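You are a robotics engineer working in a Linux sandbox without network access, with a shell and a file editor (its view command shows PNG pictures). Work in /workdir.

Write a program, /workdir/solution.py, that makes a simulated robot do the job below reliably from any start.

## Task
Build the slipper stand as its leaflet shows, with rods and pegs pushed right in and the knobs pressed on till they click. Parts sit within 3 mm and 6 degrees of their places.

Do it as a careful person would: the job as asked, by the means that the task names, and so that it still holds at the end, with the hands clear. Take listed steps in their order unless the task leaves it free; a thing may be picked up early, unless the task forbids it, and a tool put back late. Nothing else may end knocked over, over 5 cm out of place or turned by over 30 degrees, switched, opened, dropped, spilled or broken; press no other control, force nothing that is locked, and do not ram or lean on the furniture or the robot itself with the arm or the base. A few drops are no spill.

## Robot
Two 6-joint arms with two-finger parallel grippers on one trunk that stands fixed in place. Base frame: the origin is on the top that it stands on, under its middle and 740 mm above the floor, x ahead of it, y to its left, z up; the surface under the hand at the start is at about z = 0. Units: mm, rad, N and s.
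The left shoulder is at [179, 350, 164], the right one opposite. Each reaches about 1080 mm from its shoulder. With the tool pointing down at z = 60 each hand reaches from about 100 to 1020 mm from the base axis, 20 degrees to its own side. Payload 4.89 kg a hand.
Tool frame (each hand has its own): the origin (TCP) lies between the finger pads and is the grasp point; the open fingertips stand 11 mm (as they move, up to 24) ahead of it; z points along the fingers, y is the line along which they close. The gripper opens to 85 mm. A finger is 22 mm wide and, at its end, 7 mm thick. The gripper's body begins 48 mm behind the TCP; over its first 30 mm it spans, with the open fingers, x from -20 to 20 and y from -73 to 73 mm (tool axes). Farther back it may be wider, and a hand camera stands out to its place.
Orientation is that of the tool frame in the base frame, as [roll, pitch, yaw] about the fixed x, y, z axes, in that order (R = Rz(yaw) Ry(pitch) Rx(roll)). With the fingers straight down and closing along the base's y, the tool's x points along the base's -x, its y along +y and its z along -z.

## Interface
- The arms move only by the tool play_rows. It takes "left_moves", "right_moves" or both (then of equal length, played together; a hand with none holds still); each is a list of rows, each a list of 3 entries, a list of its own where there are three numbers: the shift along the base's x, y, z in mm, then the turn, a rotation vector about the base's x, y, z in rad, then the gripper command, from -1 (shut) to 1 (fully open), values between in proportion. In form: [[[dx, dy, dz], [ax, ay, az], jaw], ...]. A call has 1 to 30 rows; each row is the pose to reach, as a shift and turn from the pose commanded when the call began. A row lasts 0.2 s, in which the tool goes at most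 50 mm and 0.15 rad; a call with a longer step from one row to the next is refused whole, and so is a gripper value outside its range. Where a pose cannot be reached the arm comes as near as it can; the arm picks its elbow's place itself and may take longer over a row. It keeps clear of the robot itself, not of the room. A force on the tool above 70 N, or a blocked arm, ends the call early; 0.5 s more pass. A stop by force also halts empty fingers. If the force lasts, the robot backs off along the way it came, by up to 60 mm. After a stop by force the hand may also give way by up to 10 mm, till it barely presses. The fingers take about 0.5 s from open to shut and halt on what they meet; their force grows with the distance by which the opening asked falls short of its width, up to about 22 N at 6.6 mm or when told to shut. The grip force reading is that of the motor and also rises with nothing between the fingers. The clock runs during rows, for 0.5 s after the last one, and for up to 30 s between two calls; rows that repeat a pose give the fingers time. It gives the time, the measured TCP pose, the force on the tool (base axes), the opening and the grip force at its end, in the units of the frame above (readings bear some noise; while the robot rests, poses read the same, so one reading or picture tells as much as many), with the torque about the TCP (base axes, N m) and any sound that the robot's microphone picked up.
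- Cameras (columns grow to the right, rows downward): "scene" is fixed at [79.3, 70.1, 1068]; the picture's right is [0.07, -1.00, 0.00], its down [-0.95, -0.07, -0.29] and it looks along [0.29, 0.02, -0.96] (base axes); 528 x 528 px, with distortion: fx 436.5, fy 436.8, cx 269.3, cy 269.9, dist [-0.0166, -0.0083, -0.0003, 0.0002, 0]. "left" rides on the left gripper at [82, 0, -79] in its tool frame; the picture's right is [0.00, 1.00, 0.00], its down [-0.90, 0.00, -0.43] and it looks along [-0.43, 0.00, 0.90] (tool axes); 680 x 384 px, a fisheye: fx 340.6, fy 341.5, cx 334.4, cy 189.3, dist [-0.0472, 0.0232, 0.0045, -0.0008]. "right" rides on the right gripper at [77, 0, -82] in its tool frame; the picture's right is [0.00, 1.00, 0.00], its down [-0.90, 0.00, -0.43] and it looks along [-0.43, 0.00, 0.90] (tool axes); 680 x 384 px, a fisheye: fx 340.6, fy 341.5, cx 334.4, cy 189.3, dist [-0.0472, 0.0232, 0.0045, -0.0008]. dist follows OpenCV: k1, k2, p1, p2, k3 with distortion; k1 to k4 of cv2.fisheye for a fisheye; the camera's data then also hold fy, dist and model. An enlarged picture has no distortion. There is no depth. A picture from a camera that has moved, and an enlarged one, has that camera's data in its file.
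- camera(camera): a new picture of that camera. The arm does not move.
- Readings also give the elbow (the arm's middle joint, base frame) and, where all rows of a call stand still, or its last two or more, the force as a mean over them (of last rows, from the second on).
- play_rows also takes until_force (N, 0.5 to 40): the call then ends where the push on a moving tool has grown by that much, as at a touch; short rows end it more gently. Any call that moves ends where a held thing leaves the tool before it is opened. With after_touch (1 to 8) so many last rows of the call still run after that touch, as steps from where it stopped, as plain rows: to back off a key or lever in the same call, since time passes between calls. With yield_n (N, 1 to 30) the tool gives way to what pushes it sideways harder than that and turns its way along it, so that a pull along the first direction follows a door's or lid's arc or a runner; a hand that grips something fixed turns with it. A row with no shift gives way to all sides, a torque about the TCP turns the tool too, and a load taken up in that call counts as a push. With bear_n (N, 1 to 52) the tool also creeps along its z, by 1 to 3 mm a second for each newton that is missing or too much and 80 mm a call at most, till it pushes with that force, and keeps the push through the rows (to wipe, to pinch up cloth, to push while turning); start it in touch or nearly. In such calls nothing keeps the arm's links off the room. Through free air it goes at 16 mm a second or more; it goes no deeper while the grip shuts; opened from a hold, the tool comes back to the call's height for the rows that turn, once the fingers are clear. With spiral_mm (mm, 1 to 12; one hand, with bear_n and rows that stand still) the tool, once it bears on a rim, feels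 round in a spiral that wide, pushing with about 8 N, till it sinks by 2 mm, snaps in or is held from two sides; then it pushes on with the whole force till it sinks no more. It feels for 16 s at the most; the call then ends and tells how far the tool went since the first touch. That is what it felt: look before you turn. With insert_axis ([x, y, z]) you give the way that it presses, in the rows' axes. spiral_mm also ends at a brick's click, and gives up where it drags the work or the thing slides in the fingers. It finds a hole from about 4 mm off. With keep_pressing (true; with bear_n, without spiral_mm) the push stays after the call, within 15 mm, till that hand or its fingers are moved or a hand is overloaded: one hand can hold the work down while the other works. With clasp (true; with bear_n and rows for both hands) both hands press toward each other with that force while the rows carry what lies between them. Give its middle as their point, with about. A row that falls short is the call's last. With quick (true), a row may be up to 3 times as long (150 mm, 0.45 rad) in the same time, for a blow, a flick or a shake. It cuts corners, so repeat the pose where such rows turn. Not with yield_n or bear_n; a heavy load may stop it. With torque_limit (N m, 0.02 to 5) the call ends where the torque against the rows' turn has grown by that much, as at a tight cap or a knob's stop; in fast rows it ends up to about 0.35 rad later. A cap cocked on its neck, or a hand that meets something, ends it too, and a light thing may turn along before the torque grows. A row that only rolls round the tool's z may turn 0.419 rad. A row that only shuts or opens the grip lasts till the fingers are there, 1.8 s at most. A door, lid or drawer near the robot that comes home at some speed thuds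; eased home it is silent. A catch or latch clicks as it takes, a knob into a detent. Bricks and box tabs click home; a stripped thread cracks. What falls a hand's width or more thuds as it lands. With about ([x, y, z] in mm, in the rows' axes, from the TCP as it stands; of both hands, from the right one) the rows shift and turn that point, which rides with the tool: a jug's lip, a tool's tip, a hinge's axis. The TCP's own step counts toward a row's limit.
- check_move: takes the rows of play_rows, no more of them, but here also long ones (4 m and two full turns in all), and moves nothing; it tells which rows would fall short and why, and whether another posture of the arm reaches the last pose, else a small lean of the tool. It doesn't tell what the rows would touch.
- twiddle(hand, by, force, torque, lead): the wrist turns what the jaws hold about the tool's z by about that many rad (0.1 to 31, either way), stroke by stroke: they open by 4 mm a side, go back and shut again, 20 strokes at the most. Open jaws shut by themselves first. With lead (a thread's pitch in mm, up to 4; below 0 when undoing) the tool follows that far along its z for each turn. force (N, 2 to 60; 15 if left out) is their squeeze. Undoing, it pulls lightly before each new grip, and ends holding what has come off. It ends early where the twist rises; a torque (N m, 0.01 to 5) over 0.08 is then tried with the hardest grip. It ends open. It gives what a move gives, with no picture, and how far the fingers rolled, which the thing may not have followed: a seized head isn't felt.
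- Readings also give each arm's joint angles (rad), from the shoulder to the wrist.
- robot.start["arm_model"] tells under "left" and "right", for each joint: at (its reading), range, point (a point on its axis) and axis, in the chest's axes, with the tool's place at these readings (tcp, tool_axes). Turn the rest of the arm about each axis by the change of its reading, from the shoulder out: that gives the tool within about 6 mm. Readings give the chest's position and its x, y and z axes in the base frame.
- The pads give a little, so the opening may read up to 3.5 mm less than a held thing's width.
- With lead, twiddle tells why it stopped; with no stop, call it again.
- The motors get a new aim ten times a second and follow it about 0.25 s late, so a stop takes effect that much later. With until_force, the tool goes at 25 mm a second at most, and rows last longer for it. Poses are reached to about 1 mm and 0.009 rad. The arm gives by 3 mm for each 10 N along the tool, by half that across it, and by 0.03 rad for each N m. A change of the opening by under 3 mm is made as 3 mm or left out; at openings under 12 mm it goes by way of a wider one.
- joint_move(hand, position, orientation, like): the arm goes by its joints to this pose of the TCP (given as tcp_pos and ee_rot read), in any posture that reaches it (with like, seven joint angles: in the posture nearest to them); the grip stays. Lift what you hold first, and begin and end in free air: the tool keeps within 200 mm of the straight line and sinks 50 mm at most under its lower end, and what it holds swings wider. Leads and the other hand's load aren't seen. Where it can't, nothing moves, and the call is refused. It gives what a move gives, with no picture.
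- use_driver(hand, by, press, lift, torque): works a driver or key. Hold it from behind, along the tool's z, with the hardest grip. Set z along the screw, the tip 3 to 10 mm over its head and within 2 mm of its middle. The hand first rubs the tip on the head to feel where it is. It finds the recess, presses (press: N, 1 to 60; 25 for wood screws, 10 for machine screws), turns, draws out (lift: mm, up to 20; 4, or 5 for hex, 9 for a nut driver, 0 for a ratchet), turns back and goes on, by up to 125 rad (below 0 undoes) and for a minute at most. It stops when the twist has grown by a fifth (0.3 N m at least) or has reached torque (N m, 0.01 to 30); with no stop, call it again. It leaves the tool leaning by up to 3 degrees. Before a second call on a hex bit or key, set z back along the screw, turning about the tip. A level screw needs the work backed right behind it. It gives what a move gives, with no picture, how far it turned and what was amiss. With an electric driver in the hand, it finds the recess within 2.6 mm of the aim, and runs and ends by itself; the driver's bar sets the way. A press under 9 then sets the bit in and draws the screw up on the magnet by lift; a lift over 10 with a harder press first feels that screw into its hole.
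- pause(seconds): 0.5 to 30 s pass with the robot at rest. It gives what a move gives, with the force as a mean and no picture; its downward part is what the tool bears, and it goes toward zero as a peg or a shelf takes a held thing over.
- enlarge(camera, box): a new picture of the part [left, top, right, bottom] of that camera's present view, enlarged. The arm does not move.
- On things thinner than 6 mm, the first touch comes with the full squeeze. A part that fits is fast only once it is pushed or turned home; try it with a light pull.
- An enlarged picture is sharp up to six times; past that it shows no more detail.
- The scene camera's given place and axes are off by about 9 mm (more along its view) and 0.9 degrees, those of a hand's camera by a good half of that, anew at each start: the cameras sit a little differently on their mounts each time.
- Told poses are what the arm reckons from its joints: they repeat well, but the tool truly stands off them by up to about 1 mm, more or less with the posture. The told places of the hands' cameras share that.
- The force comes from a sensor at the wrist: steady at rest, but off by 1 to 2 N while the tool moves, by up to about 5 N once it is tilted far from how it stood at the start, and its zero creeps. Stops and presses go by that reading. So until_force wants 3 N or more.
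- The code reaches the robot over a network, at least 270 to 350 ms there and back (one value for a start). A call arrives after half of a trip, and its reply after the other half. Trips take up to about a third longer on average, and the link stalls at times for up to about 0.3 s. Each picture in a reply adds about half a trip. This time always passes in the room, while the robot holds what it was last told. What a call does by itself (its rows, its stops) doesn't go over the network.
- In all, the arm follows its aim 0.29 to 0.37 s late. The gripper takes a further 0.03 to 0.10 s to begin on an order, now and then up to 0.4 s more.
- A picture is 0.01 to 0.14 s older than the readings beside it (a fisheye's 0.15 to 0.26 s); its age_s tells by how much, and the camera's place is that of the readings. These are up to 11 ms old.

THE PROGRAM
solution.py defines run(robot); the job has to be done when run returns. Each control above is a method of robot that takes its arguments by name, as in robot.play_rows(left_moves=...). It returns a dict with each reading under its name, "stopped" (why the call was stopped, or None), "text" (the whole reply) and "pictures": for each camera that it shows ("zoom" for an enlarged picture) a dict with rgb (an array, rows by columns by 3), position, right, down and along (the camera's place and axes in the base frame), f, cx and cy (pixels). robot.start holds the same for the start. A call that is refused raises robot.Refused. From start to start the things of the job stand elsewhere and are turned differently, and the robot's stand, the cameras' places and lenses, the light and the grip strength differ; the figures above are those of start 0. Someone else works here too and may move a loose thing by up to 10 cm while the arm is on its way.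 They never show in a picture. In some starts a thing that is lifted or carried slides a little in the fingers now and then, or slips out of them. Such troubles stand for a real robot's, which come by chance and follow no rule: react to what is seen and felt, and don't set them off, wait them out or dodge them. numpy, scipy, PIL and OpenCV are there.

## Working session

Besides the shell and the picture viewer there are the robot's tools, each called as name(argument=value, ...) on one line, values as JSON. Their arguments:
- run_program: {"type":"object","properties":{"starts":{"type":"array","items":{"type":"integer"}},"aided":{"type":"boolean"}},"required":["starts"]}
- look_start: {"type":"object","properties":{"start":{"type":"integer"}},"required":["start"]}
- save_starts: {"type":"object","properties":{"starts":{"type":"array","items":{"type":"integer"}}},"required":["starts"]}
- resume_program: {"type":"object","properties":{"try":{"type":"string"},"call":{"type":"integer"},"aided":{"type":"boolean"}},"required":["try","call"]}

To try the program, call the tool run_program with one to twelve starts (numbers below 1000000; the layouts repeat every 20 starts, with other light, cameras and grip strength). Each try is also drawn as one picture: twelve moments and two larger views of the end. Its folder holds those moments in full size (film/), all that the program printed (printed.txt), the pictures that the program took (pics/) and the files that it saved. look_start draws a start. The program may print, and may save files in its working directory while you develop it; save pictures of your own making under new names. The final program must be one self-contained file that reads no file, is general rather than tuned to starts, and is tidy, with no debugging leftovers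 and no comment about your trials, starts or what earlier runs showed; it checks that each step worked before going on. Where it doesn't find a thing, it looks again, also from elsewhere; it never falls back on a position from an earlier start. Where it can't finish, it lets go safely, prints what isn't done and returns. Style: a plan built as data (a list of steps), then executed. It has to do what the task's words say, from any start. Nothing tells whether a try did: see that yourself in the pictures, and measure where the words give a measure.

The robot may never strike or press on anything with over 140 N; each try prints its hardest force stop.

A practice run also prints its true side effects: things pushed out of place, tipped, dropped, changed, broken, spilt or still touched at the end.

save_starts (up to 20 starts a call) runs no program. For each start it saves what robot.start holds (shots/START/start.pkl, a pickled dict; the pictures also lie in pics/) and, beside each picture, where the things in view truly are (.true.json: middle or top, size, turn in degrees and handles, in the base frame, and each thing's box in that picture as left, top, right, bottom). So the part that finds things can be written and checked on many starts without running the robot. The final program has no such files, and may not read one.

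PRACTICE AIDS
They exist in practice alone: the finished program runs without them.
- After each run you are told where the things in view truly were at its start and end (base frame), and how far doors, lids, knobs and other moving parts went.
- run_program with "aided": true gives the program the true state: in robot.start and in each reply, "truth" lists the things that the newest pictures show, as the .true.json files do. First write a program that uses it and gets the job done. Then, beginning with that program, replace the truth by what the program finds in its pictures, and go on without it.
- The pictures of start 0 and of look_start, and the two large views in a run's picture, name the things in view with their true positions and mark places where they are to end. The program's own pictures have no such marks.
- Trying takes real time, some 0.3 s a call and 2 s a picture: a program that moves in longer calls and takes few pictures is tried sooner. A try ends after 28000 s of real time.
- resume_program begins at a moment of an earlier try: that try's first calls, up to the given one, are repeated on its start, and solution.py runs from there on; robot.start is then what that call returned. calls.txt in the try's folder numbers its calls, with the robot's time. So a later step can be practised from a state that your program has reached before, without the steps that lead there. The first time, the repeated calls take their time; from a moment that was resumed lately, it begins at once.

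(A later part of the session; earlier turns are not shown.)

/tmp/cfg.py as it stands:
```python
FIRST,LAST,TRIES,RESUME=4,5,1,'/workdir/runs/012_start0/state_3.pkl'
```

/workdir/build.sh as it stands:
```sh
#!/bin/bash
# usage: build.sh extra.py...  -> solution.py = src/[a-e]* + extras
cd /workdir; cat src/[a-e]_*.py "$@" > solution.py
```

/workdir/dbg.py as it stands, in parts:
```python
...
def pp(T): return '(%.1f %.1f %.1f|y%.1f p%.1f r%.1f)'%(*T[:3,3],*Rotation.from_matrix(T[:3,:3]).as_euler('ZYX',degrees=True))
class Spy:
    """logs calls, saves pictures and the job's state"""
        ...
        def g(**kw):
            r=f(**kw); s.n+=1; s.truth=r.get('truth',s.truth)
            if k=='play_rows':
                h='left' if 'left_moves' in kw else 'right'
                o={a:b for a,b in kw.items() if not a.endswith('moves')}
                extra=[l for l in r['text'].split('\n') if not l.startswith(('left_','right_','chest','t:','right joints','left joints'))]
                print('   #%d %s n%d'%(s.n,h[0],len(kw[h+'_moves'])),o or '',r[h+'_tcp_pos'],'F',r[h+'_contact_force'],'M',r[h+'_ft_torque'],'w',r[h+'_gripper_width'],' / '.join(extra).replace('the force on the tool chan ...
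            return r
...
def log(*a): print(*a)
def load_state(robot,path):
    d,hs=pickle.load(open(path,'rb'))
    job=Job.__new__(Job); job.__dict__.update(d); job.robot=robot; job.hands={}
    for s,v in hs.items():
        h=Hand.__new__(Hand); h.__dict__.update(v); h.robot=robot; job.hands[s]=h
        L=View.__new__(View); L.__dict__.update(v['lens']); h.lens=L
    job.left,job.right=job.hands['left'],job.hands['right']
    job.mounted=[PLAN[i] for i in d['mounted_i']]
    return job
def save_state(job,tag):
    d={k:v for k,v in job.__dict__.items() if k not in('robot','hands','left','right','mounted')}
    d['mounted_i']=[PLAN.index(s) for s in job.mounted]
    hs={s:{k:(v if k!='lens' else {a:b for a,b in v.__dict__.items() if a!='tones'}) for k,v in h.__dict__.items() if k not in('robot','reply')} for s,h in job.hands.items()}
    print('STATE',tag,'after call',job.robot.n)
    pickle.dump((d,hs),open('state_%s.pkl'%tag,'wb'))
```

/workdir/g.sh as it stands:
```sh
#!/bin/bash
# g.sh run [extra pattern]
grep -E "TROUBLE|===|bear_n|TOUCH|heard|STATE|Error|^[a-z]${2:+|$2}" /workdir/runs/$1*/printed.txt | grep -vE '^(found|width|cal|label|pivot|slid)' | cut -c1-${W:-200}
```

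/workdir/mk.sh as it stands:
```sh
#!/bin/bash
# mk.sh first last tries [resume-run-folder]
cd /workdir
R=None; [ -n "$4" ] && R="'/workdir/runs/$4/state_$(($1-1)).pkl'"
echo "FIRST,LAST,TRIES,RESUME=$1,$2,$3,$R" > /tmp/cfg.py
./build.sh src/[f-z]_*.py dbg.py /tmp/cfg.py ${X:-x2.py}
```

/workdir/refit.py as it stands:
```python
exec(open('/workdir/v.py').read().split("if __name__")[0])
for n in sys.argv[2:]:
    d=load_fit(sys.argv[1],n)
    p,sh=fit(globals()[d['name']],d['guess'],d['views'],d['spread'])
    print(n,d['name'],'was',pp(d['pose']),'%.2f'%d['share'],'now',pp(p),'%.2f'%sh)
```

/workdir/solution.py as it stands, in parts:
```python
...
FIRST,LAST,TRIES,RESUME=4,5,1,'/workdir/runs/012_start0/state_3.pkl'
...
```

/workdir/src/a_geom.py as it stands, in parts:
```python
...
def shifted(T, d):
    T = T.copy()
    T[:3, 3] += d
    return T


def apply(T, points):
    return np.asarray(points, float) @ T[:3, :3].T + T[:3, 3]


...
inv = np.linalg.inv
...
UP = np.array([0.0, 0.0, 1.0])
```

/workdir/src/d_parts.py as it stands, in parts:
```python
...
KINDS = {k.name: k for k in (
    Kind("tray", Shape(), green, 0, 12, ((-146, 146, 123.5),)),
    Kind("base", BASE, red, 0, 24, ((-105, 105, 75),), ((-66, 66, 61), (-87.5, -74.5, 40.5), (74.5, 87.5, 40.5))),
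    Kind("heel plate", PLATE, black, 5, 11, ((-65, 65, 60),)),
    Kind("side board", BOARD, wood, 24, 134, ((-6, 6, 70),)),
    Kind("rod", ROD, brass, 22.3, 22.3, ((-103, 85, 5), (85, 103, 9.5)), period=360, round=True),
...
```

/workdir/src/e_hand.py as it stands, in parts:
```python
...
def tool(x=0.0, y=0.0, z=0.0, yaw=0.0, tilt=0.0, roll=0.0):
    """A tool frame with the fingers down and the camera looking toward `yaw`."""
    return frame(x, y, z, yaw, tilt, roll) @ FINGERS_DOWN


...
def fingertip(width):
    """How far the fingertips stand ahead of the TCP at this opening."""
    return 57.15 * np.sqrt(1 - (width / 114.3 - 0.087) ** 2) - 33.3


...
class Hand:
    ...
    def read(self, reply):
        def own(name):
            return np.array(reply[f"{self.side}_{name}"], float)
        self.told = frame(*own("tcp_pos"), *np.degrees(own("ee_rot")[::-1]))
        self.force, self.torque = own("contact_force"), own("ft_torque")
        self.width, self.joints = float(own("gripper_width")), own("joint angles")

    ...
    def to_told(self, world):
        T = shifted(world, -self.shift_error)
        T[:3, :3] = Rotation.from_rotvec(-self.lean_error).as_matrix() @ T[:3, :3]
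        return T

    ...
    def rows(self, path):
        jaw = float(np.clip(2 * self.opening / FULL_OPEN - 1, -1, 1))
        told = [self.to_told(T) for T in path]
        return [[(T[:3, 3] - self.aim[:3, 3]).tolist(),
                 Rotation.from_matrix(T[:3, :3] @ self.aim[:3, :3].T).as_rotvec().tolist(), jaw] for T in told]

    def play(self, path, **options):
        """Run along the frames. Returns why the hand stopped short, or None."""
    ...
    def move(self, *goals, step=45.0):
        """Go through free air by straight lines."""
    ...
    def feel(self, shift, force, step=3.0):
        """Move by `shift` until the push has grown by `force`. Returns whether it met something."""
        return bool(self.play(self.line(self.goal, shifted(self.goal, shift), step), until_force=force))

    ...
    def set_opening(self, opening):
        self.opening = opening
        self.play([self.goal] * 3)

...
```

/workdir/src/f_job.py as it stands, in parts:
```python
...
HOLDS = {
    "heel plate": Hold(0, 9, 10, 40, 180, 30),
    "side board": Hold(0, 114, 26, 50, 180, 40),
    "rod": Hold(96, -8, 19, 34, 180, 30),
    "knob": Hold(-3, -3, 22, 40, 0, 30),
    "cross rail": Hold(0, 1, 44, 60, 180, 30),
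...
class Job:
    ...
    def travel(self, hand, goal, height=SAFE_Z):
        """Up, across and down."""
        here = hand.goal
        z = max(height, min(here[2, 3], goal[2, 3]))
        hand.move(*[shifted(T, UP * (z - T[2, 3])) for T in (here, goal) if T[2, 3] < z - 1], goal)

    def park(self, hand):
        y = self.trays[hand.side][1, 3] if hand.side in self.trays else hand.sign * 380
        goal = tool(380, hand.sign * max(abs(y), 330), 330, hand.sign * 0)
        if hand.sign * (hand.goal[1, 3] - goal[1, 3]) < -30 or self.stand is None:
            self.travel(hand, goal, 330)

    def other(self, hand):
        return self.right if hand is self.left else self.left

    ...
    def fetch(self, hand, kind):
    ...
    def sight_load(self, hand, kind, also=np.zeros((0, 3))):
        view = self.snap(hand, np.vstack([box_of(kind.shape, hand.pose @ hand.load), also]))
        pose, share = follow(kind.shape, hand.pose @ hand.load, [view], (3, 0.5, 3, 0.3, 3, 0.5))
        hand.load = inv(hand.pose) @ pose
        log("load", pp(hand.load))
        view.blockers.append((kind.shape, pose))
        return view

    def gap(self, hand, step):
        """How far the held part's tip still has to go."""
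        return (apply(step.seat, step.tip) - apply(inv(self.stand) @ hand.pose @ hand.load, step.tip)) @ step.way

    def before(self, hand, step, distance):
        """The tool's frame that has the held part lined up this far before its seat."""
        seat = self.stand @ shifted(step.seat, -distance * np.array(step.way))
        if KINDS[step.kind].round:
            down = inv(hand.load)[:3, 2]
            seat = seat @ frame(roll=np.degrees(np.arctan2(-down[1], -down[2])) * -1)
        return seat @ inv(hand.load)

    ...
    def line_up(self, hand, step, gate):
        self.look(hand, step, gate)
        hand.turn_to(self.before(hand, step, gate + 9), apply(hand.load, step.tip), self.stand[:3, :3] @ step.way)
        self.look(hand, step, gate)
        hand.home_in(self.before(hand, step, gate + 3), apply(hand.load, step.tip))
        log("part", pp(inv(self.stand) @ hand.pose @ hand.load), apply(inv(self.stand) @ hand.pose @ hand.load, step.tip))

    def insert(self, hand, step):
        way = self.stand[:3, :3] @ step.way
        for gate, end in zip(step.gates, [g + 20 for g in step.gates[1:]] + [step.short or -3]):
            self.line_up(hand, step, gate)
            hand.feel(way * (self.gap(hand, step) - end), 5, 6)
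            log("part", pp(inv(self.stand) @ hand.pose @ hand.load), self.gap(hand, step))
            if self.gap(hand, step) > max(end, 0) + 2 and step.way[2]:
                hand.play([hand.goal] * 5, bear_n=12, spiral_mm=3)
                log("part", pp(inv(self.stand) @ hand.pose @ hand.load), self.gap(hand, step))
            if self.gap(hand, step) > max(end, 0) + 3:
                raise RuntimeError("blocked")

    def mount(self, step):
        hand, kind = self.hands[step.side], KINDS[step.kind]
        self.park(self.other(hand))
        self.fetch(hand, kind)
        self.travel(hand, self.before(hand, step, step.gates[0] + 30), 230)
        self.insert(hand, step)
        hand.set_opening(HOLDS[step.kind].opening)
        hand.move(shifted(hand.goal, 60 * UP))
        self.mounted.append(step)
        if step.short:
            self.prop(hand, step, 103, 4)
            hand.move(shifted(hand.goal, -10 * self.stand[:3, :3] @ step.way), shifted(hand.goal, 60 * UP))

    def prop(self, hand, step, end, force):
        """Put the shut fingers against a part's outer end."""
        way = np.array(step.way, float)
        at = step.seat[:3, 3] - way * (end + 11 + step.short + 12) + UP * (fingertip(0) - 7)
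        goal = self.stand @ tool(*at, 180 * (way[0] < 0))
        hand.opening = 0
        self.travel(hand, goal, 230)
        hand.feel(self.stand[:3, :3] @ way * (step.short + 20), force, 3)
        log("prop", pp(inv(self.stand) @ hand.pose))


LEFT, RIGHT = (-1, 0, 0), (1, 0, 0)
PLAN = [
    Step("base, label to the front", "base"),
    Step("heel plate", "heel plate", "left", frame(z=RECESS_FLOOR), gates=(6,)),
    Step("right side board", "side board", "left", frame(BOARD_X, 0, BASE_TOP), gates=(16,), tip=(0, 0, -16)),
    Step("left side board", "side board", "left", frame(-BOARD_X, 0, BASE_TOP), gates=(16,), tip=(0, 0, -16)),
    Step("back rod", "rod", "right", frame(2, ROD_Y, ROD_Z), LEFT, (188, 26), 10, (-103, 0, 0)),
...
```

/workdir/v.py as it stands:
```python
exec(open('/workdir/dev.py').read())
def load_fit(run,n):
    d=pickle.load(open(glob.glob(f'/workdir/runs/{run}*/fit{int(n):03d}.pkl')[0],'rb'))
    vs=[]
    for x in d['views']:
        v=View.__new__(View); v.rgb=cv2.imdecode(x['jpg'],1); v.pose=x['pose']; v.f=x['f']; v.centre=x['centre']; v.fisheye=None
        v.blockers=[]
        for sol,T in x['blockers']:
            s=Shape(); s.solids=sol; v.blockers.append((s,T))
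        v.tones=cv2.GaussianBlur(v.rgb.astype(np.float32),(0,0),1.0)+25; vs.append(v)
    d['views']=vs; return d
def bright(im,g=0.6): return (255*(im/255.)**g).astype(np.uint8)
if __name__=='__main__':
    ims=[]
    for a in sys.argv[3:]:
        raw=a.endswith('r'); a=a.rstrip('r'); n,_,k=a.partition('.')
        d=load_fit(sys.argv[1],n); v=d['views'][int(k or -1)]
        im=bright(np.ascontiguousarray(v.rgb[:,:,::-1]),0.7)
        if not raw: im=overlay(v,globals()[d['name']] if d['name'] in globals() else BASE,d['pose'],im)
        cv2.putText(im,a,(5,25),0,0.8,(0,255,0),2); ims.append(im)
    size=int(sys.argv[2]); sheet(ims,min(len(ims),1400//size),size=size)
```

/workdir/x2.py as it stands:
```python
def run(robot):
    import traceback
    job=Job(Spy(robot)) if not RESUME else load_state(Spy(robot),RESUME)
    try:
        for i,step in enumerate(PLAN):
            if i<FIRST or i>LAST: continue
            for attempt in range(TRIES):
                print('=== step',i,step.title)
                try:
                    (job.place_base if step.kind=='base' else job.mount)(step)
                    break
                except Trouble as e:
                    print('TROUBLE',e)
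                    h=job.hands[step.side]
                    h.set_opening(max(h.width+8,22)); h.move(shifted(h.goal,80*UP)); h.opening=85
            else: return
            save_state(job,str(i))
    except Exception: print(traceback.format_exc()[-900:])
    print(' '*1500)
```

```bash
cd /workdir; ./g.sh 016
```

```text
=== step 4 back rod
load (-95.6 0.0 16.8|y-0.0 p0.8 r179.8)
load (-95.3 -0.1 17.1|y-0.0 p1.1 r179.8)
board off [-0.8  -0.13 -0.02]
board off [-1.25  1.06 -0.02]
witness [117.31  52.95 117.02] (220.3 53.3 116.6|y0.2 p0.2 r0.3) own [117.88  53.47 115.33] (220.9 53.6 116.1|y0.1 p-0.4 r0.3)
load (-95.4 0.2 16.7|y-0.3 p0.9 r179.8)
board off [-0.64  0.07  0.09]
board off [-1.15  1.05 -0.13]
witness [ 96.46  53.44 115.86] (199.5 53.7 115.8|y0.1 p0.0 r-0.1) own [ 97.11  53.43 115.89] (200.1 53.9 116.6|y0.3 p-0.4 r-0.1)
part (192.7 54.0 116.1|y0.1 p-0.1 r-0.1) [ 89.74  53.8  115.97]
part (48.2 54.3 116.3|y0.1 p-0.2 r-0.1) 46.15938968653087
load (-95.5 0.2 17.4|y-0.3 p1.2 r179.8)
TROUBLE the left hand was stopped: out of reach
```

```bash
cd /workdir; python - <<'EOF'
s=open('src/f_job.py').read()
a=s.index('    def insert(self'); b=s.index('    def mount(self')
s=s[:a]+'''    def advance(self, hand, step, gap):
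        """Push the part on until it is this far from its seat. Returns whether it got there."""
        hand.feel(self.stand[:3, :3] @ step.way * (self.gap(hand, step) - (gap or -3)), 5, 6)
        log("part", pp(inv(self.stand) @ hand.pose @ hand.load), self.gap(hand, step))
        return self.gap(hand, step) < gap + 2

    def insert(self, hand, step):
        way = self.stand[:3, :3] @ step.way
        for gate in step.gates:
            if gate < step.gates[0]:
                self.other(hand).move(shifted(self.other(hand).goal, way * (step.gates[0] - gate)))
                self.advance(hand, step, gate + 15)
            self.line_up(hand, step, gate)
            end = step.short if gate == step.gates[-1] else gate - 20
            if not self.advance(hand, step, end) and step.way[2]:
                hand.play([hand.goal] * 5, bear_n=12, spiral_mm=3)
                log("part", pp(inv(self.stand) @ hand.pose @ hand.load), self.gap(hand, step))
            if self.gap(hand, step) > end + 3:
                raise RuntimeError("blocked")

'''+s[b:]
s=s.replace('''        hand.set_opening(HOLDS[step.kind].opening)
        hand.move(shifted(hand.goal, 60 * UP))
        self.mounted''','''        hand.set_opening(HOLDS[step.kind].opening)
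        hand.move(shifted(hand.goal, 60 * UP))
        self.park(self.other(hand))
        self.mounted''')
open('src/f_job.py','w').write(s)
EOF
./mk.sh 4 5 1 012_start0
```

```text
(no output)
```

resume_program(try="012_start0", call=149)

```text
start 0: the program ran to its end; ended at 452 s after 99 calls; force stops 0; side effects: none; picture: runs/017_start0/film.png
truly, at the start (base frame, mm): slipper stand base middle [355.0, 124.0, 12.0], turned -25.0 degrees; heel plate middle [436.0, 367.0, 20.0], turned -93.0 degrees; cross rail middle [388.0, -201.0, 20.0], turned -93.0 degrees; slipper sign middle [460.0, -145.0, 22.0], turned -93.0 degrees; side board middle [439.0, 539.0, 86.0], turned -93.0 degrees; brass rod middle [277.0, -199.0, 22.0], turned -3.0 degrees; locking peg middle [310.0, 353.0, 22.0], turned 178.0 degrees; side board middle [436.0, 479.0, 86.0], turned -93.0 degrees; brass rod middle [322.0, -201.0, 22.0], turned -3.0 degrees; locking peg middle [454.0, -285.0, 22.0], turned -174.0 degrees; rod knob middle [319.0, 515.0, 22.0], turned -2.0 degrees; rod knob middle [316.0, 445.0, 22.0], turned -2.0 degrees; slipper stand leaflet middle [606.0, 104.0, 133.0], turned -93.0 degrees; board tray middle [399.0, 429.0, 11.0], turned -93.0 degrees; rod tray middle [369.0, -201.0, 10.0], turned -93.0 degrees
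truly, at the end (base frame, mm): slipper stand base middle [393.0, 109.0, 12.0], turned -94.0 degrees; heel plate middle [392.0, 108.0, 33.0], turned -94.0 degrees; cross rail middle [388.0, -201.0, 20.0], turned -93.0 degrees; slipper sign middle [460.0, -145.0, 22.0], turned -93.0 degrees; side board middle [398.0, 190.0, 88.0], turned -93.0 degrees; brass rod middle [447.0, 110.0, 116.0], turned -3.0 degrees; locking peg middle [311.0, 353.0, 22.0], turned 177.0 degrees; side board middle [388.0, 33.0, 88.0], turned -94.0 degrees; brass rod middle [340.0, 117.0, 116.0], turned -3.0 degrees; locking peg middle [454.0, -284.0, 22.0], turned 178.0 degrees; rod knob middle [319.0, 515.0, 22.0], turned -2.0 degrees; rod knob middle [316.0, 445.0, 22.0], turned -2.0 degrees; rod tray middle [369.0, -201.0, 10.0], turned -93.0 degrees; slipper stand leaflet middle [606.0, 104.0, 133.0], turned -93.0 degrees; board tray middle [399.0, 429.0, 11.0], turned -93.0 degrees
y0.0 p-0.3 r-0.0) own [-65.33 -54.2  114.57] (37.7 -54.2 116.1|y0.0 p-0.9 r-0.0)
   #92 r n2 {'until_force': 6} [331.3, -14.5, 133.3] F [-0.1, -0.5, -1.8] M [-0.1, -0.06, 0.0] w 18.2 
part (31.1 -53.8 116.6|y-0.0 p-0.5 r-0.0) [-71.88 -53.82 115.77]
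   #93 r n4 {'until_force': 5} [332.3, 5.1, 133.0] F [0.4, -1.2, -2.5] M [-0.02, -0.03, -0.02] w 18.2 
part (11.4 -54.1 116.8|y-0.0 p-0.2 r-0.0) 9.412118294447495
   #94 r n3  [332.5, 4.9, 133.3] F [0.0, -0.4, 0.1] M [0.05, -0.04, 0.0] w 33.4 
   #95 r n2  [332.2, 4.8, 193.6] F [-0.1, -0.3, -0.6] M [0.03, -0.04, -0.01] w 33.4 
   #96 l n18  [378.9, 428.8, 330.3] F [-0.1, 0.4, -1.1] M [-0.05, -0.03, 0.05] w 50.5 
   #97 r n5  [330.1, -25.1, 133.3] F [-0.4, 0.1, 0.3] M [0.0, -0.08, 0.02] w 0.0 
   #98 r n11 {'until_force': 4} [332.0, 4.1, 133.4] F [-0.2, -3.3, 0.5] M [-0.02, -0.02, 0.01] w 0.0 
prop (108.6 -54.4 133.4|y-0.1 p0.1 r-179.9)
   #99 r n3  [332.2, 4.9, 192.8] F [-0.3, 0.1, -0.4] M [-0.02, -0.06, -0.01] w 0.0 
STATE 5 after call 99
```

```bash
cd /workdir; ./g.sh 017
```

```text
=== step 4 back rod
load (-95.5 -0.1 17.1|y0.0 p0.8 r179.8)
load (-95.3 -0.2 17.3|y0.0 p1.1 r179.8)
board off [-0.56 -0.09 -0.07]
board off [-1.32  1.   -0.19]
witness [117.31  53.61 117.89] (220.3 53.7 117.0|y0.1 p0.5 r0.2) own [117.53  54.09 115.48] (220.5 54.1 116.1|y-0.0 p-0.4 r0.2)
load (-95.3 0.1 16.5|y-0.2 p0.7 r179.8)
board off [-0.67 -0.05 -0.06]
board off [-1.23  1.26 -0.23]
witness [ 96.08  54.13 116.81] (199.1 54.2 116.6|y0.0 p0.1 r0.1) own [ 96.46  53.83 116.3 ] (199.5 54.1 116.9|y0.1 p-0.3 r0.1)
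part (192.8 54.5 115.9|y0.0 p0.0 r0.2) [ 89.85  54.45 115.97]
part (169.9 53.8 116.6|y0.0 p0.0 r0.2) 167.94557075682602
part (43.5 54.2 116.1|y0.0 p0.0 r0.1) 41.46025973699899
load (-95.2 -0.1 16.8|y-0.1 p0.8 r179.8)
board off [-1.03 -0.08  0.06]
board off [-1.39  0.75  0.03]
witness [-58.6  54.1 115.3] (44.4 54.2 115.4|y0.0 p-0.1 r0.2) own [-58.57  54.18 115.01] (44.4 54.4 116.0|y0.1 p-0.5 r0.2)
load (-95.0 0.0 17.1|y-0.2 p1.2 r179.8)
board off [-1.14 -0.05  0.04]
board off [-1.25  0.9   0.02]
witness [-66.05  54.21 116.39] (36.9 54.2 116.1|y-0.0 p0.1 r0.2) own [-65.92  53.46 115.36] (37.1 53.8 116.7|y0.2 p-0.7 r0.2)
part (30.7 53.7 116.0|y0.0 p0.2 r0.2) [-72.27  53.66 116.29]
part (11.9 53.9 116.4|y-0.1 p0.1 r0.4) 9.924144579047336
prop (108.6 53.7 133.4|y-0.1 p-0.2 r180.0)
STATE 4 after call 50
=== step 5 front rod
load (-94.6 0.0 17.3|y-0.1 p1.5 r179.9)
load (-94.4 0.0 17.5|y-0.1 p1.7 r179.9)
board off [-6.36  0.76  0.3 ]
board off [-6.08  1.95  0.64]
witness [122.33 -55.37 119.56] (225.3 -55.1 117.5|y0.2 p1.1 r-0.1) own [117.29 -54.86 115.97] (220.3 -54.7 116.4|y0.1 p-0.2 r-0.1)
load (-93.3 0.2 15.8|y-0.3 p1.7 r179.9)
board off [-6.31  0.59  0.24]
board off [-6.01  2.05  0.56]
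witness [ 96.06 -54.65 116.32] (199.1 -54.4 116.2|y0.1 p0.0 r0.2) own [ 92.55 -54.8  114.  ] (195.5 -54.5 116.6|y0.2 p-1.5 r0.2)
part (192.9 -53.8 116.1|y0.1 p0.1 r0.2) [ 89.89 -53.96 116.25]
part (169.9 -53.9 116.1|y0.1 p0.1 r0.2) 167.94246221468845
part (43.3 -54.2 116.6|y0.1 p0.1 r0.2) 41.302418749947506
load (-93.4 0.2 16.3|y-0.2 p1.9 r179.9)
board off [ 0.5   0.23 -0.16]
board off [-0.06  1.61  0.42]
witness [-65.33 -53.97 116.41] (37.7 -53.9 116.4|y0.0 p0.0 r0.2) own [-62.98 -54.34 113.74] (40.0 -54.1 116.7|y0.1 p-1.6 r0.1)
load (-95.0 -0.1 16.7|y-0.1 p0.9 r179.9)
board off [ 0.5   0.36 -0.24]
board off [-0.11  0.48 -0.65]
witness [-66.44 -54.45 115.77] (36.6 -54.4 116.4|y0.0 p-0.3 r-0.0) own [-65.33 -54.2  114.57] (37.7 -54.2 116.1|y0.0 p-0.9 r-0.0)
part (31.1 -53.8 116.6|y-0.0 p-0.5 r-0.0) [-71.88 -53.82 115.77]
part (11.4 -54.1 116.8|y-0.0 p-0.2 r-0.0) 9.412118294447495
prop (108.6 -54.4 133.4|y-0.1 p0.1 r-179.9)
STATE 5 after call 99
```

```bash
cd /workdir; python - <<'EOF'
s=open('src/f_job.py').read()
a=s.index('        if step.short:\n            self.prop'); b=s.index('LEFT, RIGHT =')
s=s[:a]+'''        if step.short:
            self.prop(hand, apply(step.seat, (KINDS[step.kind].shape.corners[:, 0].max() + 1.5, 0, 0)), step.way, step.short + 10)
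            self.leave(hand, step.way)

    def leave(self, hand, way):
        back = shifted(hand.goal, -10 * self.stand[:3, :3] @ way)
        hand.move(back, shifted(back, 70 * UP))

    def prop(self, hand, point, way, run):
        """Bring the side of the shut fingers to a point of the stand, along `way`."""
        way = np.array(way, float)
        goal = self.stand @ tool(*point - 11 * way + UP * (fingertip(0) - 7), 180 * (way[0] < 0))
        hand.opening = 0
        self.travel(hand, shifted(goal, -run * self.stand[:3, :3] @ way), 230)
        hand.feel(goal[:3, 3] - hand.goal[:3, 3], 4, 3)
        log("prop", pp(inv(self.stand) @ hand.pose))


'''+s[b:]
open('src/f_job.py','w').write(s)
EOF
./mk.sh 4 5 1 012_start0
```

```text
(no output)
```

resume_program(try="012_start0", call=149)

```text
start 0: the program ran to its end; ended at 451 s after 99 calls; force stops 0; side effects: none; picture: runs/018_start0/film.png
truly, at the start (base frame, mm): slipper stand base middle [355.0, 124.0, 12.0], turned -25.0 degrees; heel plate middle [436.0, 367.0, 20.0], turned -93.0 degrees; cross rail middle [388.0, -201.0, 20.0], turned -93.0 degrees; slipper sign middle [460.0, -145.0, 22.0], turned -93.0 degrees; side board middle [439.0, 539.0, 86.0], turned -93.0 degrees; brass rod middle [277.0, -199.0, 22.0], turned -3.0 degrees; locking peg middle [310.0, 353.0, 22.0], turned 178.0 degrees; side board middle [436.0, 479.0, 86.0], turned -93.0 degrees; brass rod middle [322.0, -201.0, 22.0], turned -3.0 degrees; locking peg middle [454.0, -285.0, 22.0], turned -174.0 degrees; rod knob middle [319.0, 515.0, 22.0], turned -2.0 degrees; rod knob middle [316.0, 445.0, 22.0], turned -2.0 degrees; slipper stand leaflet middle [606.0, 104.0, 133.0], turned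 -93.0 degrees; board tray middle [399.0, 429.0, 11.0], turned -93.0 degrees; rod tray middle [369.0, -201.0, 10.0], turned -93.0 degrees
truly, at the end (base frame, mm): slipper stand base middle [393.0, 109.0, 12.0], turned -94.0 degrees; heel plate middle [392.0, 108.0, 33.0], turned -94.0 degrees; cross rail middle [388.0, -201.0, 20.0], turned -93.0 degrees; slipper sign middle [460.0, -145.0, 22.0], turned -93.0 degrees; side board middle [398.0, 190.0, 88.0], turned -93.0 degrees; brass rod middle [446.0, 106.0, 116.0], turned -3.0 degrees; locking peg middle [311.0, 353.0, 22.0], turned 177.0 degrees; side board middle [388.0, 33.0, 88.0], turned -94.0 degrees; brass rod middle [338.0, 111.0, 116.0], turned -3.0 degrees; locking peg middle [454.0, -284.0, 22.0], turned 177.0 degrees; rod knob middle [319.0, 515.0, 22.0], turned -2.0 degrees; rod knob middle [316.0, 445.0, 22.0], turned -2.0 degrees; rod tray middle [369.0, -201.0, 10.0], turned -93.0 degrees; slipper stand leaflet middle [606.0, 104.0, 133.0], turned -93.0 degrees; board tray middle [399.0, 429.0, 11.0], turned -93.0 degrees
0.2 p-0.1 r-0.1) own [-64.   -53.68 113.3 ] (39.0 -53.9 116.2|y-0.1 p-1.6 r-0.1)
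   #92 r n2 {'until_force': 6} [330.9, -16.1, 134.0] F [0.7, -0.7, -2.2] M [-0.02, 0.02, -0.02] w 18.2 
part (31.5 -53.4 116.5|y-0.3 p-0.2 r-0.0) [-71.53 -52.8  116.08]
   #93 r n4 {'until_force': 5} [331.1, 3.5, 133.7] F [-0.4, -0.6, -1.5] M [-0.03, -0.07, 0.0] w 18.2 
part (11.9 -54.6 116.2|y-0.2 p-0.2 r-0.1) 9.89579912496336
   #94 r n3  [331.3, 3.6, 134.0] F [-0.2, -0.3, -0.4] M [0.06, -0.06, 0.0] w 33.4 
   #95 r n2  [331.4, 3.7, 193.9] F [-0.1, -0.2, -0.4] M [0.02, -0.04, 0.0] w 33.4 
   #96 l n18  [378.7, 429.2, 329.5] F [-0.1, 0.0, -0.7] M [-0.01, -0.02, 0.02] w 50.5 
   #97 r n5  [330.8, -22.9, 133.0] F [-0.1, -0.5, 0.2] M [0.1, -0.04, 0.01] w 0.0 
   #98 r n7 {'until_force': 4} [332.0, -3.3, 133.2] F [-0.4, -1.1, -0.3] M [0.11, -0.07, 0.01] w 0.0 
prop (116.0 -53.9 133.2|y-0.2 p-0.0 r179.9)
   #99 r n3  [331.2, -13.2, 203.3] F [0.3, -0.3, -0.5] M [0.05, 0.03, -0.01] w 0.0 
STATE 5 after call 99
```

```bash
cd /workdir; ./g.sh 018 | grep -E 'board off|prop|STATE|TROUBLE|Error'
cat > x3.py <<'EOF'
def both(job,dl,dr,**o):
    L,R=job.left,job.right
    pl,pr=shifted(L.goal,dl),shifted(R.goal,dr)
    r=job.robot.play_rows(left_moves=L.rows([pl]*3),right_moves=R.rows([pr]*3),**o)
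    L.read(r);R.read(r);L.aim=L.to_told(pl);R.aim=R.to_told(pr)
    return r
def run(robot):
    job=load_state(Spy(robot),RESUME); L,R=job.left,job.right
    step=PLAN[6]; kind=KINDS['knob']
    job.fetch(L,kind)
    job.travel(L,job.before(L,step,45),230)
    job.prop(R,np.array([105,54,116.]),LEFT,10)
    job.line_up(L,step,14)
    job.advance(L,step,0)
    way=job.stand[:3,0]
    for k in range(9):
        r=both(job,way*1.0,-way*0.6)
        print('sq',round(job.gap(L,step),1),pp(inv(job.stand)@R.pose),L.force@way,R.force@way,[l for l in r['text'].split('\n') if 'heard' in l])
        if -L.force@way>36: break
    job.sight_load(L,kind)
    print(' '*1500)
EOF
X=x3.py ./mk.sh 6 6 1 018_start0
```

```text
board off [-0.66 -0.12 -0.01]
board off [-1.32  1.01 -0.08]
board off [-0.35  0.06  0.06]
board off [-1.11  1.18 -0.13]
board off [-1.21 -0.09  0.09]
board off [-1.47  0.52  0.12]
board off [-1.17  0.14  0.03]
board off [-1.52  0.85 -0.21]
prop (115.8 53.9 133.0|y-0.1 p-0.0 r180.0)
STATE 4 after call 50
board off [-0.44  0.47  0.18]
board off [-0.56  2.    0.04]
board off [-0.57  0.48  0.59]
board off [-0.9   1.77  0.23]
board off [ 0.26  0.55 -0.2 ]
board off [-0.17  1.42  0.37]
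board off [ 0.11  0.14 -0.04]
board off [ 0.04  1.07 -0.34]
prop (116.0 -53.9 133.2|y-0.2 p-0.0 r179.9)
STATE 5 after call 99
```

resume_program(try="018_start0", call=99)

```text
start 0: the program crashed; ended at 176 s after 4 calls; force stops 1, the hardest at 72 N; side effects: stand side0 is still touched; stand side1 is still touched; picture: runs/019_start0/film.png
truly, at the start (base frame, mm): slipper stand base middle [355.0, 124.0, 12.0], turned -25.0 degrees; heel plate middle [436.0, 367.0, 20.0], turned -93.0 degrees; cross rail middle [388.0, -201.0, 20.0], turned -93.0 degrees; slipper sign middle [460.0, -145.0, 22.0], turned -93.0 degrees; side board middle [439.0, 539.0, 86.0], turned -93.0 degrees; brass rod middle [277.0, -199.0, 22.0], turned -3.0 degrees; locking peg middle [310.0, 353.0, 22.0], turned 178.0 degrees; side board middle [436.0, 479.0, 86.0], turned -93.0 degrees; brass rod middle [322.0, -201.0, 22.0], turned -3.0 degrees; locking peg middle [454.0, -285.0, 22.0], turned -174.0 degrees; rod knob middle [319.0, 515.0, 22.0], turned -2.0 degrees; rod knob middle [316.0, 445.0, 22.0], turned -2.0 degrees; slipper stand leaflet middle [606.0, 104.0, 133.0], turned -93.0 degrees; board tray middle [399.0, 429.0, 11.0], turned -93.0 degrees; rod tray middle [369.0, -201.0, 10.0], turned -93.0 degrees
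truly, at the end (base frame, mm): slipper stand base middle [393.0, 109.0, 12.0], turned -94.0 degrees; heel plate middle [392.0, 108.0, 33.0], turned -94.0 degrees; cross rail middle [388.0, -201.0, 20.0], turned -93.0 degrees; slipper sign middle [460.0, -145.0, 22.0], turned -93.0 degrees; side board middle [438.0, 551.0, 87.0], turned -93.0 degrees; brass rod middle [277.0, -199.0, 22.0], turned -3.0 degrees; locking peg middle [310.0, 353.0, 22.0], turned 177.0 degrees; side board middle [436.0, 487.0, 87.0], turned -93.0 degrees; brass rod middle [322.0, -201.0, 22.0], turned -3.0 degrees; locking peg middle [454.0, -285.0, 22.0], turned -174.0 degrees; rod knob middle [319.0, 516.0, 22.0], turned -2.0 degrees; rod knob middle [315.0, 446.0, 22.0], turned -2.0 degrees; board tray middle [398.0, 429.0, 11.0], turned -93.0 degrees; rod tray middle [369.0, -201.0, 10.0], turned -93.0 degrees; slipper stand leaflet middle [606.0, 104.0, 133.0], turned -93.0 degrees
   #1 l n3  [511.2, 478.9, 298.0] F [-0.9, 0.5, -0.6] M [-0.07, -0.1, 0.03] w 50.5 
found knob [(0.72, '(315.5 446.0 22.3|y88.0 p0.0 r0.0)')]
   #4 l n14  [385.1, 498.3, 84.6] F [1.4, -2.8, 3.6] M [-0.03, 0.03, 0.01] w 46.4 stops so far: 1, the hardest at 72 N / stopped in row 14 (left hand): the force on the tool passed its limit at 72 N (the readings are from after the stop); the commanded pose is now the measured one
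Traceback (most recent call last):
  File "solution.py", line 1084, in run
    job.fetch(L,kind)
    ~~~~~~~~~^^^^^^^^
  File "solution.py", line 889, in fetch
    hand.move(pose @ grip @ frame(z=-back))
    ~~~~~~~~~^^^^^^^^^^^^^^^^^^^^^^^^^^^^^^
  File "solution.py", line 560, in move
    raise Trouble(f"the {self.side} hand was stopped: {short}")
<run_path>.Trouble: the left hand was stopped: stopped in row 14 (left hand): the force on the tool passed its limit at 72 N (the readings are from after the stop); the commanded pose is now the measured one
```

```bash
cd /workdir; ./g.sh 019 'KNOB|BASE'; grep -E '^(found|width)' runs/019*/printed.txt | cut -c1-250
```

```text
found knob [(0.72, '(315.5 446.0 22.3|y88.0 p0.0 r0.0)')]
```

```bash
cd /workdir; tail -2 runs/018_start0/calls.txt | cut -c1-120; python - <<'EOF'
s=open('dbg.py').read()
s=s.replace("    job.mounted=[PLAN","    robot.n=d.get('ncall',248)\n    job.mounted=[PLAN").replace("    d['mounted_i']=","    d['ncall']=job.robot.n\n    d['mounted_i']=")
open('dbg.py','w').write(s)
EOF
X=x3.py ./mk.sh 6 6 1 018_start0
```

```text
247 448.7 s play_rows
248 450.3 s play_rows
```

resume_program(try="018_start0", call=248)

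```text
start 0: the program ran to its end; ended at 494 s after 31 calls; force stops 0; side effects: stand knob1 is still touched; picture: runs/020_start0/film.png
truly, at the start (base frame, mm): slipper stand base middle [355.0, 124.0, 12.0], turned -25.0 degrees; heel plate middle [436.0, 367.0, 20.0], turned -93.0 degrees; cross rail middle [388.0, -201.0, 20.0], turned -93.0 degrees; slipper sign middle [460.0, -145.0, 22.0], turned -93.0 degrees; side board middle [439.0, 539.0, 86.0], turned -93.0 degrees; brass rod middle [277.0, -199.0, 22.0], turned -3.0 degrees; locking peg middle [310.0, 353.0, 22.0], turned 178.0 degrees; side board middle [436.0, 479.0, 86.0], turned -93.0 degrees; brass rod middle [322.0, -201.0, 22.0], turned -3.0 degrees; locking peg middle [454.0, -285.0, 22.0], turned -174.0 degrees; rod knob middle [319.0, 515.0, 22.0], turned -2.0 degrees; rod knob middle [316.0, 445.0, 22.0], turned -2.0 degrees; slipper stand leaflet middle [606.0, 104.0, 133.0], turned -93.0 degrees; board tray middle [399.0, 429.0, 11.0], turned -93.0 degrees; rod tray middle [369.0, -201.0, 10.0], turned -93.0 degrees
truly, at the end (base frame, mm): slipper stand base middle [406.0, 123.0, 12.0], turned -84.0 degrees; heel plate middle [406.0, 122.0, 33.0], turned -84.0 degrees; cross rail middle [387.0, -201.0, 20.0], turned -92.0 degrees; slipper sign middle [460.0, -145.0, 22.0], turned -93.0 degrees; side board middle [398.0, 193.0, 89.0], turned -84.0 degrees; brass rod middle [457.0, -70.0, 16.0], turned 171.0 degrees; locking peg middle [311.0, 353.0, 22.0], turned 177.0 degrees; side board middle [416.0, 42.0, 88.0], turned -84.0 degrees; brass rod middle [322.0, -201.0, 22.0], turned -3.0 degrees; locking peg middle [453.0, -284.0, 22.0],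 turned 177.0 degrees; rod knob middle [319.0, 515.0, 22.0], turned -2.0 degrees; rod knob middle [452.0, 215.0, 116.0], turned -26.0 degrees; rod tray middle [369.0, -201.0, 10.0], turned -93.0 degrees; slipper stand leaflet middle [606.0, 104.0, 133.0], turned -93.0 degrees; board tray middle [399.0, 429.0, 11.0], turned -93.0 degrees
, 220.4, 137.1] F [-0.3, 6.3, 0.1] M [0.13, 0.07, 0.08] w 21.7 
sq 11.6 (245.6 53.8 133.0|y-0.1 p-0.1 r-179.9) -6.267830677885145 0.5859517593328598 []
   #275 l n3  [452.4, 220.2, 137.4] F [-0.5, 6.5, 0.1] M [0.17, 0.04, 0.09] w 21.7 
sq 11.4 (244.4 53.4 132.9|y-0.1 p-0.1 r-179.9) -6.454604434337572 0.5859517593328598 []
   #276 l n3  [452.4, 219.3, 137.2] F [1.0, 8.3, 1.5] M [0.14, 0.05, 0.13] w 21.7 
sq 10.5 (244.4 53.4 132.9|y-0.1 p-0.1 r-179.9) -8.347019784707957 0.2865682571725345 []
   #277 l n3  [452.2, 218.4, 137.1] F [-0.4, 8.4, 0.3] M [0.23, 0.05, 0.1] w 21.7 
sq 9.6 (243.5 53.7 132.8|y-0.1 p-0.1 r-179.9) -8.357107570513529 0.49897250360054224 []
   #278 l n3  [452.2, 217.4, 137.2] F [0.0, 10.4, 2.2] M [0.25, -0.03, 0.13] w 21.7 
sq 8.7 (242.6 53.1 132.7|y-0.1 p-0.1 r-179.9) -10.378628074891278 0.41199324786822467 []
   fit013 KNOB~ (453.0 214.4 115.9|y-93.6 p0.2 r-0.0) 0.75
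   fit014 KNOB (452.9 214.3 115.9|y-93.6 p0.0 r-0.0) 0.75
load (-4.4 0.7 21.0|y-179.8 p3.6 r-180.0)
```

```bash
cd /workdir; ./g.sh 020 'KNOB|BASE'; grep -E '^(found|width)' runs/020*/printed.txt | cut -c1-250
```

```text
   fit001 KNOB (316.4 444.7 22.4|y-92.5 p-0.0 r0.0) 0.81
   fit002 KNOB (316.5 444.7 22.5|y-92.3 p-0.0 r-0.0) 0.69
   fit003 KNOB~ (315.9 445.2 52.5|y-92.4 p-0.4 r-0.0) 0.43
   fit004 KNOB (316.2 443.7 51.7|y-92.5 p-2.8 r-0.0) 0.75
load (-4.5 0.6 21.0|y-179.9 p2.9 r-180.0)
prop (247.9 53.9 133.1|y-0.1 p-0.1 r-179.9)
   fit005 KNOB~ (455.9 250.3 115.6|y-93.8 p-0.6 r0.2) 0.56
   fit006 KNOB (455.9 250.2 115.4|y-93.8 p-1.2 r0.2) 0.56
load (-4.5 0.8 21.1|y-179.8 p3.3 r-180.0)
   fit007 BASE~ (393.3 108.7 0.0|y-93.7 p0.0 r0.0) 0.18
   fit008 BASE (393.1 105.0 0.0|y-93.2 p0.0 r-0.0) 0.09
   fit009 KNOB~ (454.4 228.2 115.4|y-93.8 p-0.2 r-0.1) 0.69
   fit010 KNOB (454.4 228.4 115.7|y-93.8 p-0.6 r-0.1) 0.69
load (-4.5 0.8 20.9|y-179.8 p3.5 r-180.0)
   fit011 BASE~ (393.1 109.1 -0.0|y-93.5 p-0.0 r-0.0) 0.16
   fit012 BASE (390.9 110.9 -0.0|y-93.4 p-0.0 r0.0) 0.35
part (-116.7 53.4 115.8|y-0.1 p-0.1 r-0.1) [-104.22   53.43  115.86]
   #269 l n4 {'until_force': 5} [452.7, 223.9, 137.2] F [-0.5, 1.1, -0.4] M [0.0, -0.04, 0.03] w 21.7 stopped in row 3 (left hand): TOUCH
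part (-114.4 53.8 116.0|y-0.1 p-0.1 r-0.1) 14.939956302097045
sq 14.5 (247.4 54.0 133.2|y-0.1 p-0.1 r-179.9) -1.7706705229863704 0.2929758796664299 []
sq 13.7 (247.4 54.0 133.2|y-0.1 p-0.1 r-179.9) -2.7686155301874544 0.2865682571725345 []
sq 12.6 (246.6 53.8 132.9|y-0.1 p-0.1 r-179.9) -4.909153402767001 0.4925648811066468 []
sq 11.9 (245.6 53.8 132.9|y-0.1 p-0.1 r-179.9) -5.95563193073703 0.6857462600529682 []
sq 11.6 (245.6 53.8 133.0|y-0.1 p-0.1 r-179.9) -6.267830677885145 0.5859517593328598 []
sq 11.4 (244.4 53.4 132.9|y-0.1 p-0.1 r-179.9) -6.454604434337572 0.5859517593328598 []
sq 10.5 (244.4 53.4 132.9|y-0.1 p-0.1 r-179.9) -8.347019784707957 0.2865682571725345 []
sq 9.6 (243.5 53.7 132.8|y-0.1 p-0.1 r-179.9) -8.357107570513529 0.49897250360054224 []
sq 8.7 (242.6 53.1 132.7|y-0.1 p-0.1 r-179.9) -10.378628074891278 0.41199324786822467 []
   fit013 KNOB~ (453.0 214.4 115.9|y-93.6 p0.2 r-0.0) 0.75
   fit014 KNOB (452.9 214.3 115.9|y-93.6 p0.0 r-0.0) 0.75
load (-4.4 0.7 21.0|y-179.8 p3.6 r-180.0)
found knob [(0.72, '(320.0 516.5 22.3|y88.0 p0.0 r0.0)'), (0.68, '(315.5 446.0 22.3|y88.0 p0.0 r0.0)')]
width 21.7 force [-0.4  0.1 -0.3]
width 21.7 force [-1.2  0.1 -0.7] [-0.03 -0.15  0.01]
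```

```bash
cd /workdir; ls; wc -l src/*.py dbg.py x2.py x3.py mk.sh g.sh v.py
```

```text
build.sh
cal0.pkl
dbg.py
dev.py
g.sh
lib0.py
mk.sh
mont.py
pics
refit.py
runs
shots
solution.py
src
start0
t1.py
t2.py
t3.py
t4.py
t5.py
t6.py
t7.py
t8.py
t9.py
v.py
x1.py
x2.py
x3.py
x_survey.py
   58 src/a_geom.py
   82 src/b_shape.py
  148 src/c_fit.py
  145 src/d_parts.py
  180 src/e_hand.py
  416 src/f_job.py
   46 dbg.py
   19 x2.py
   21 x3.py
    6 mk.sh
    3 g.sh
   21 v.py
 1145 total
```

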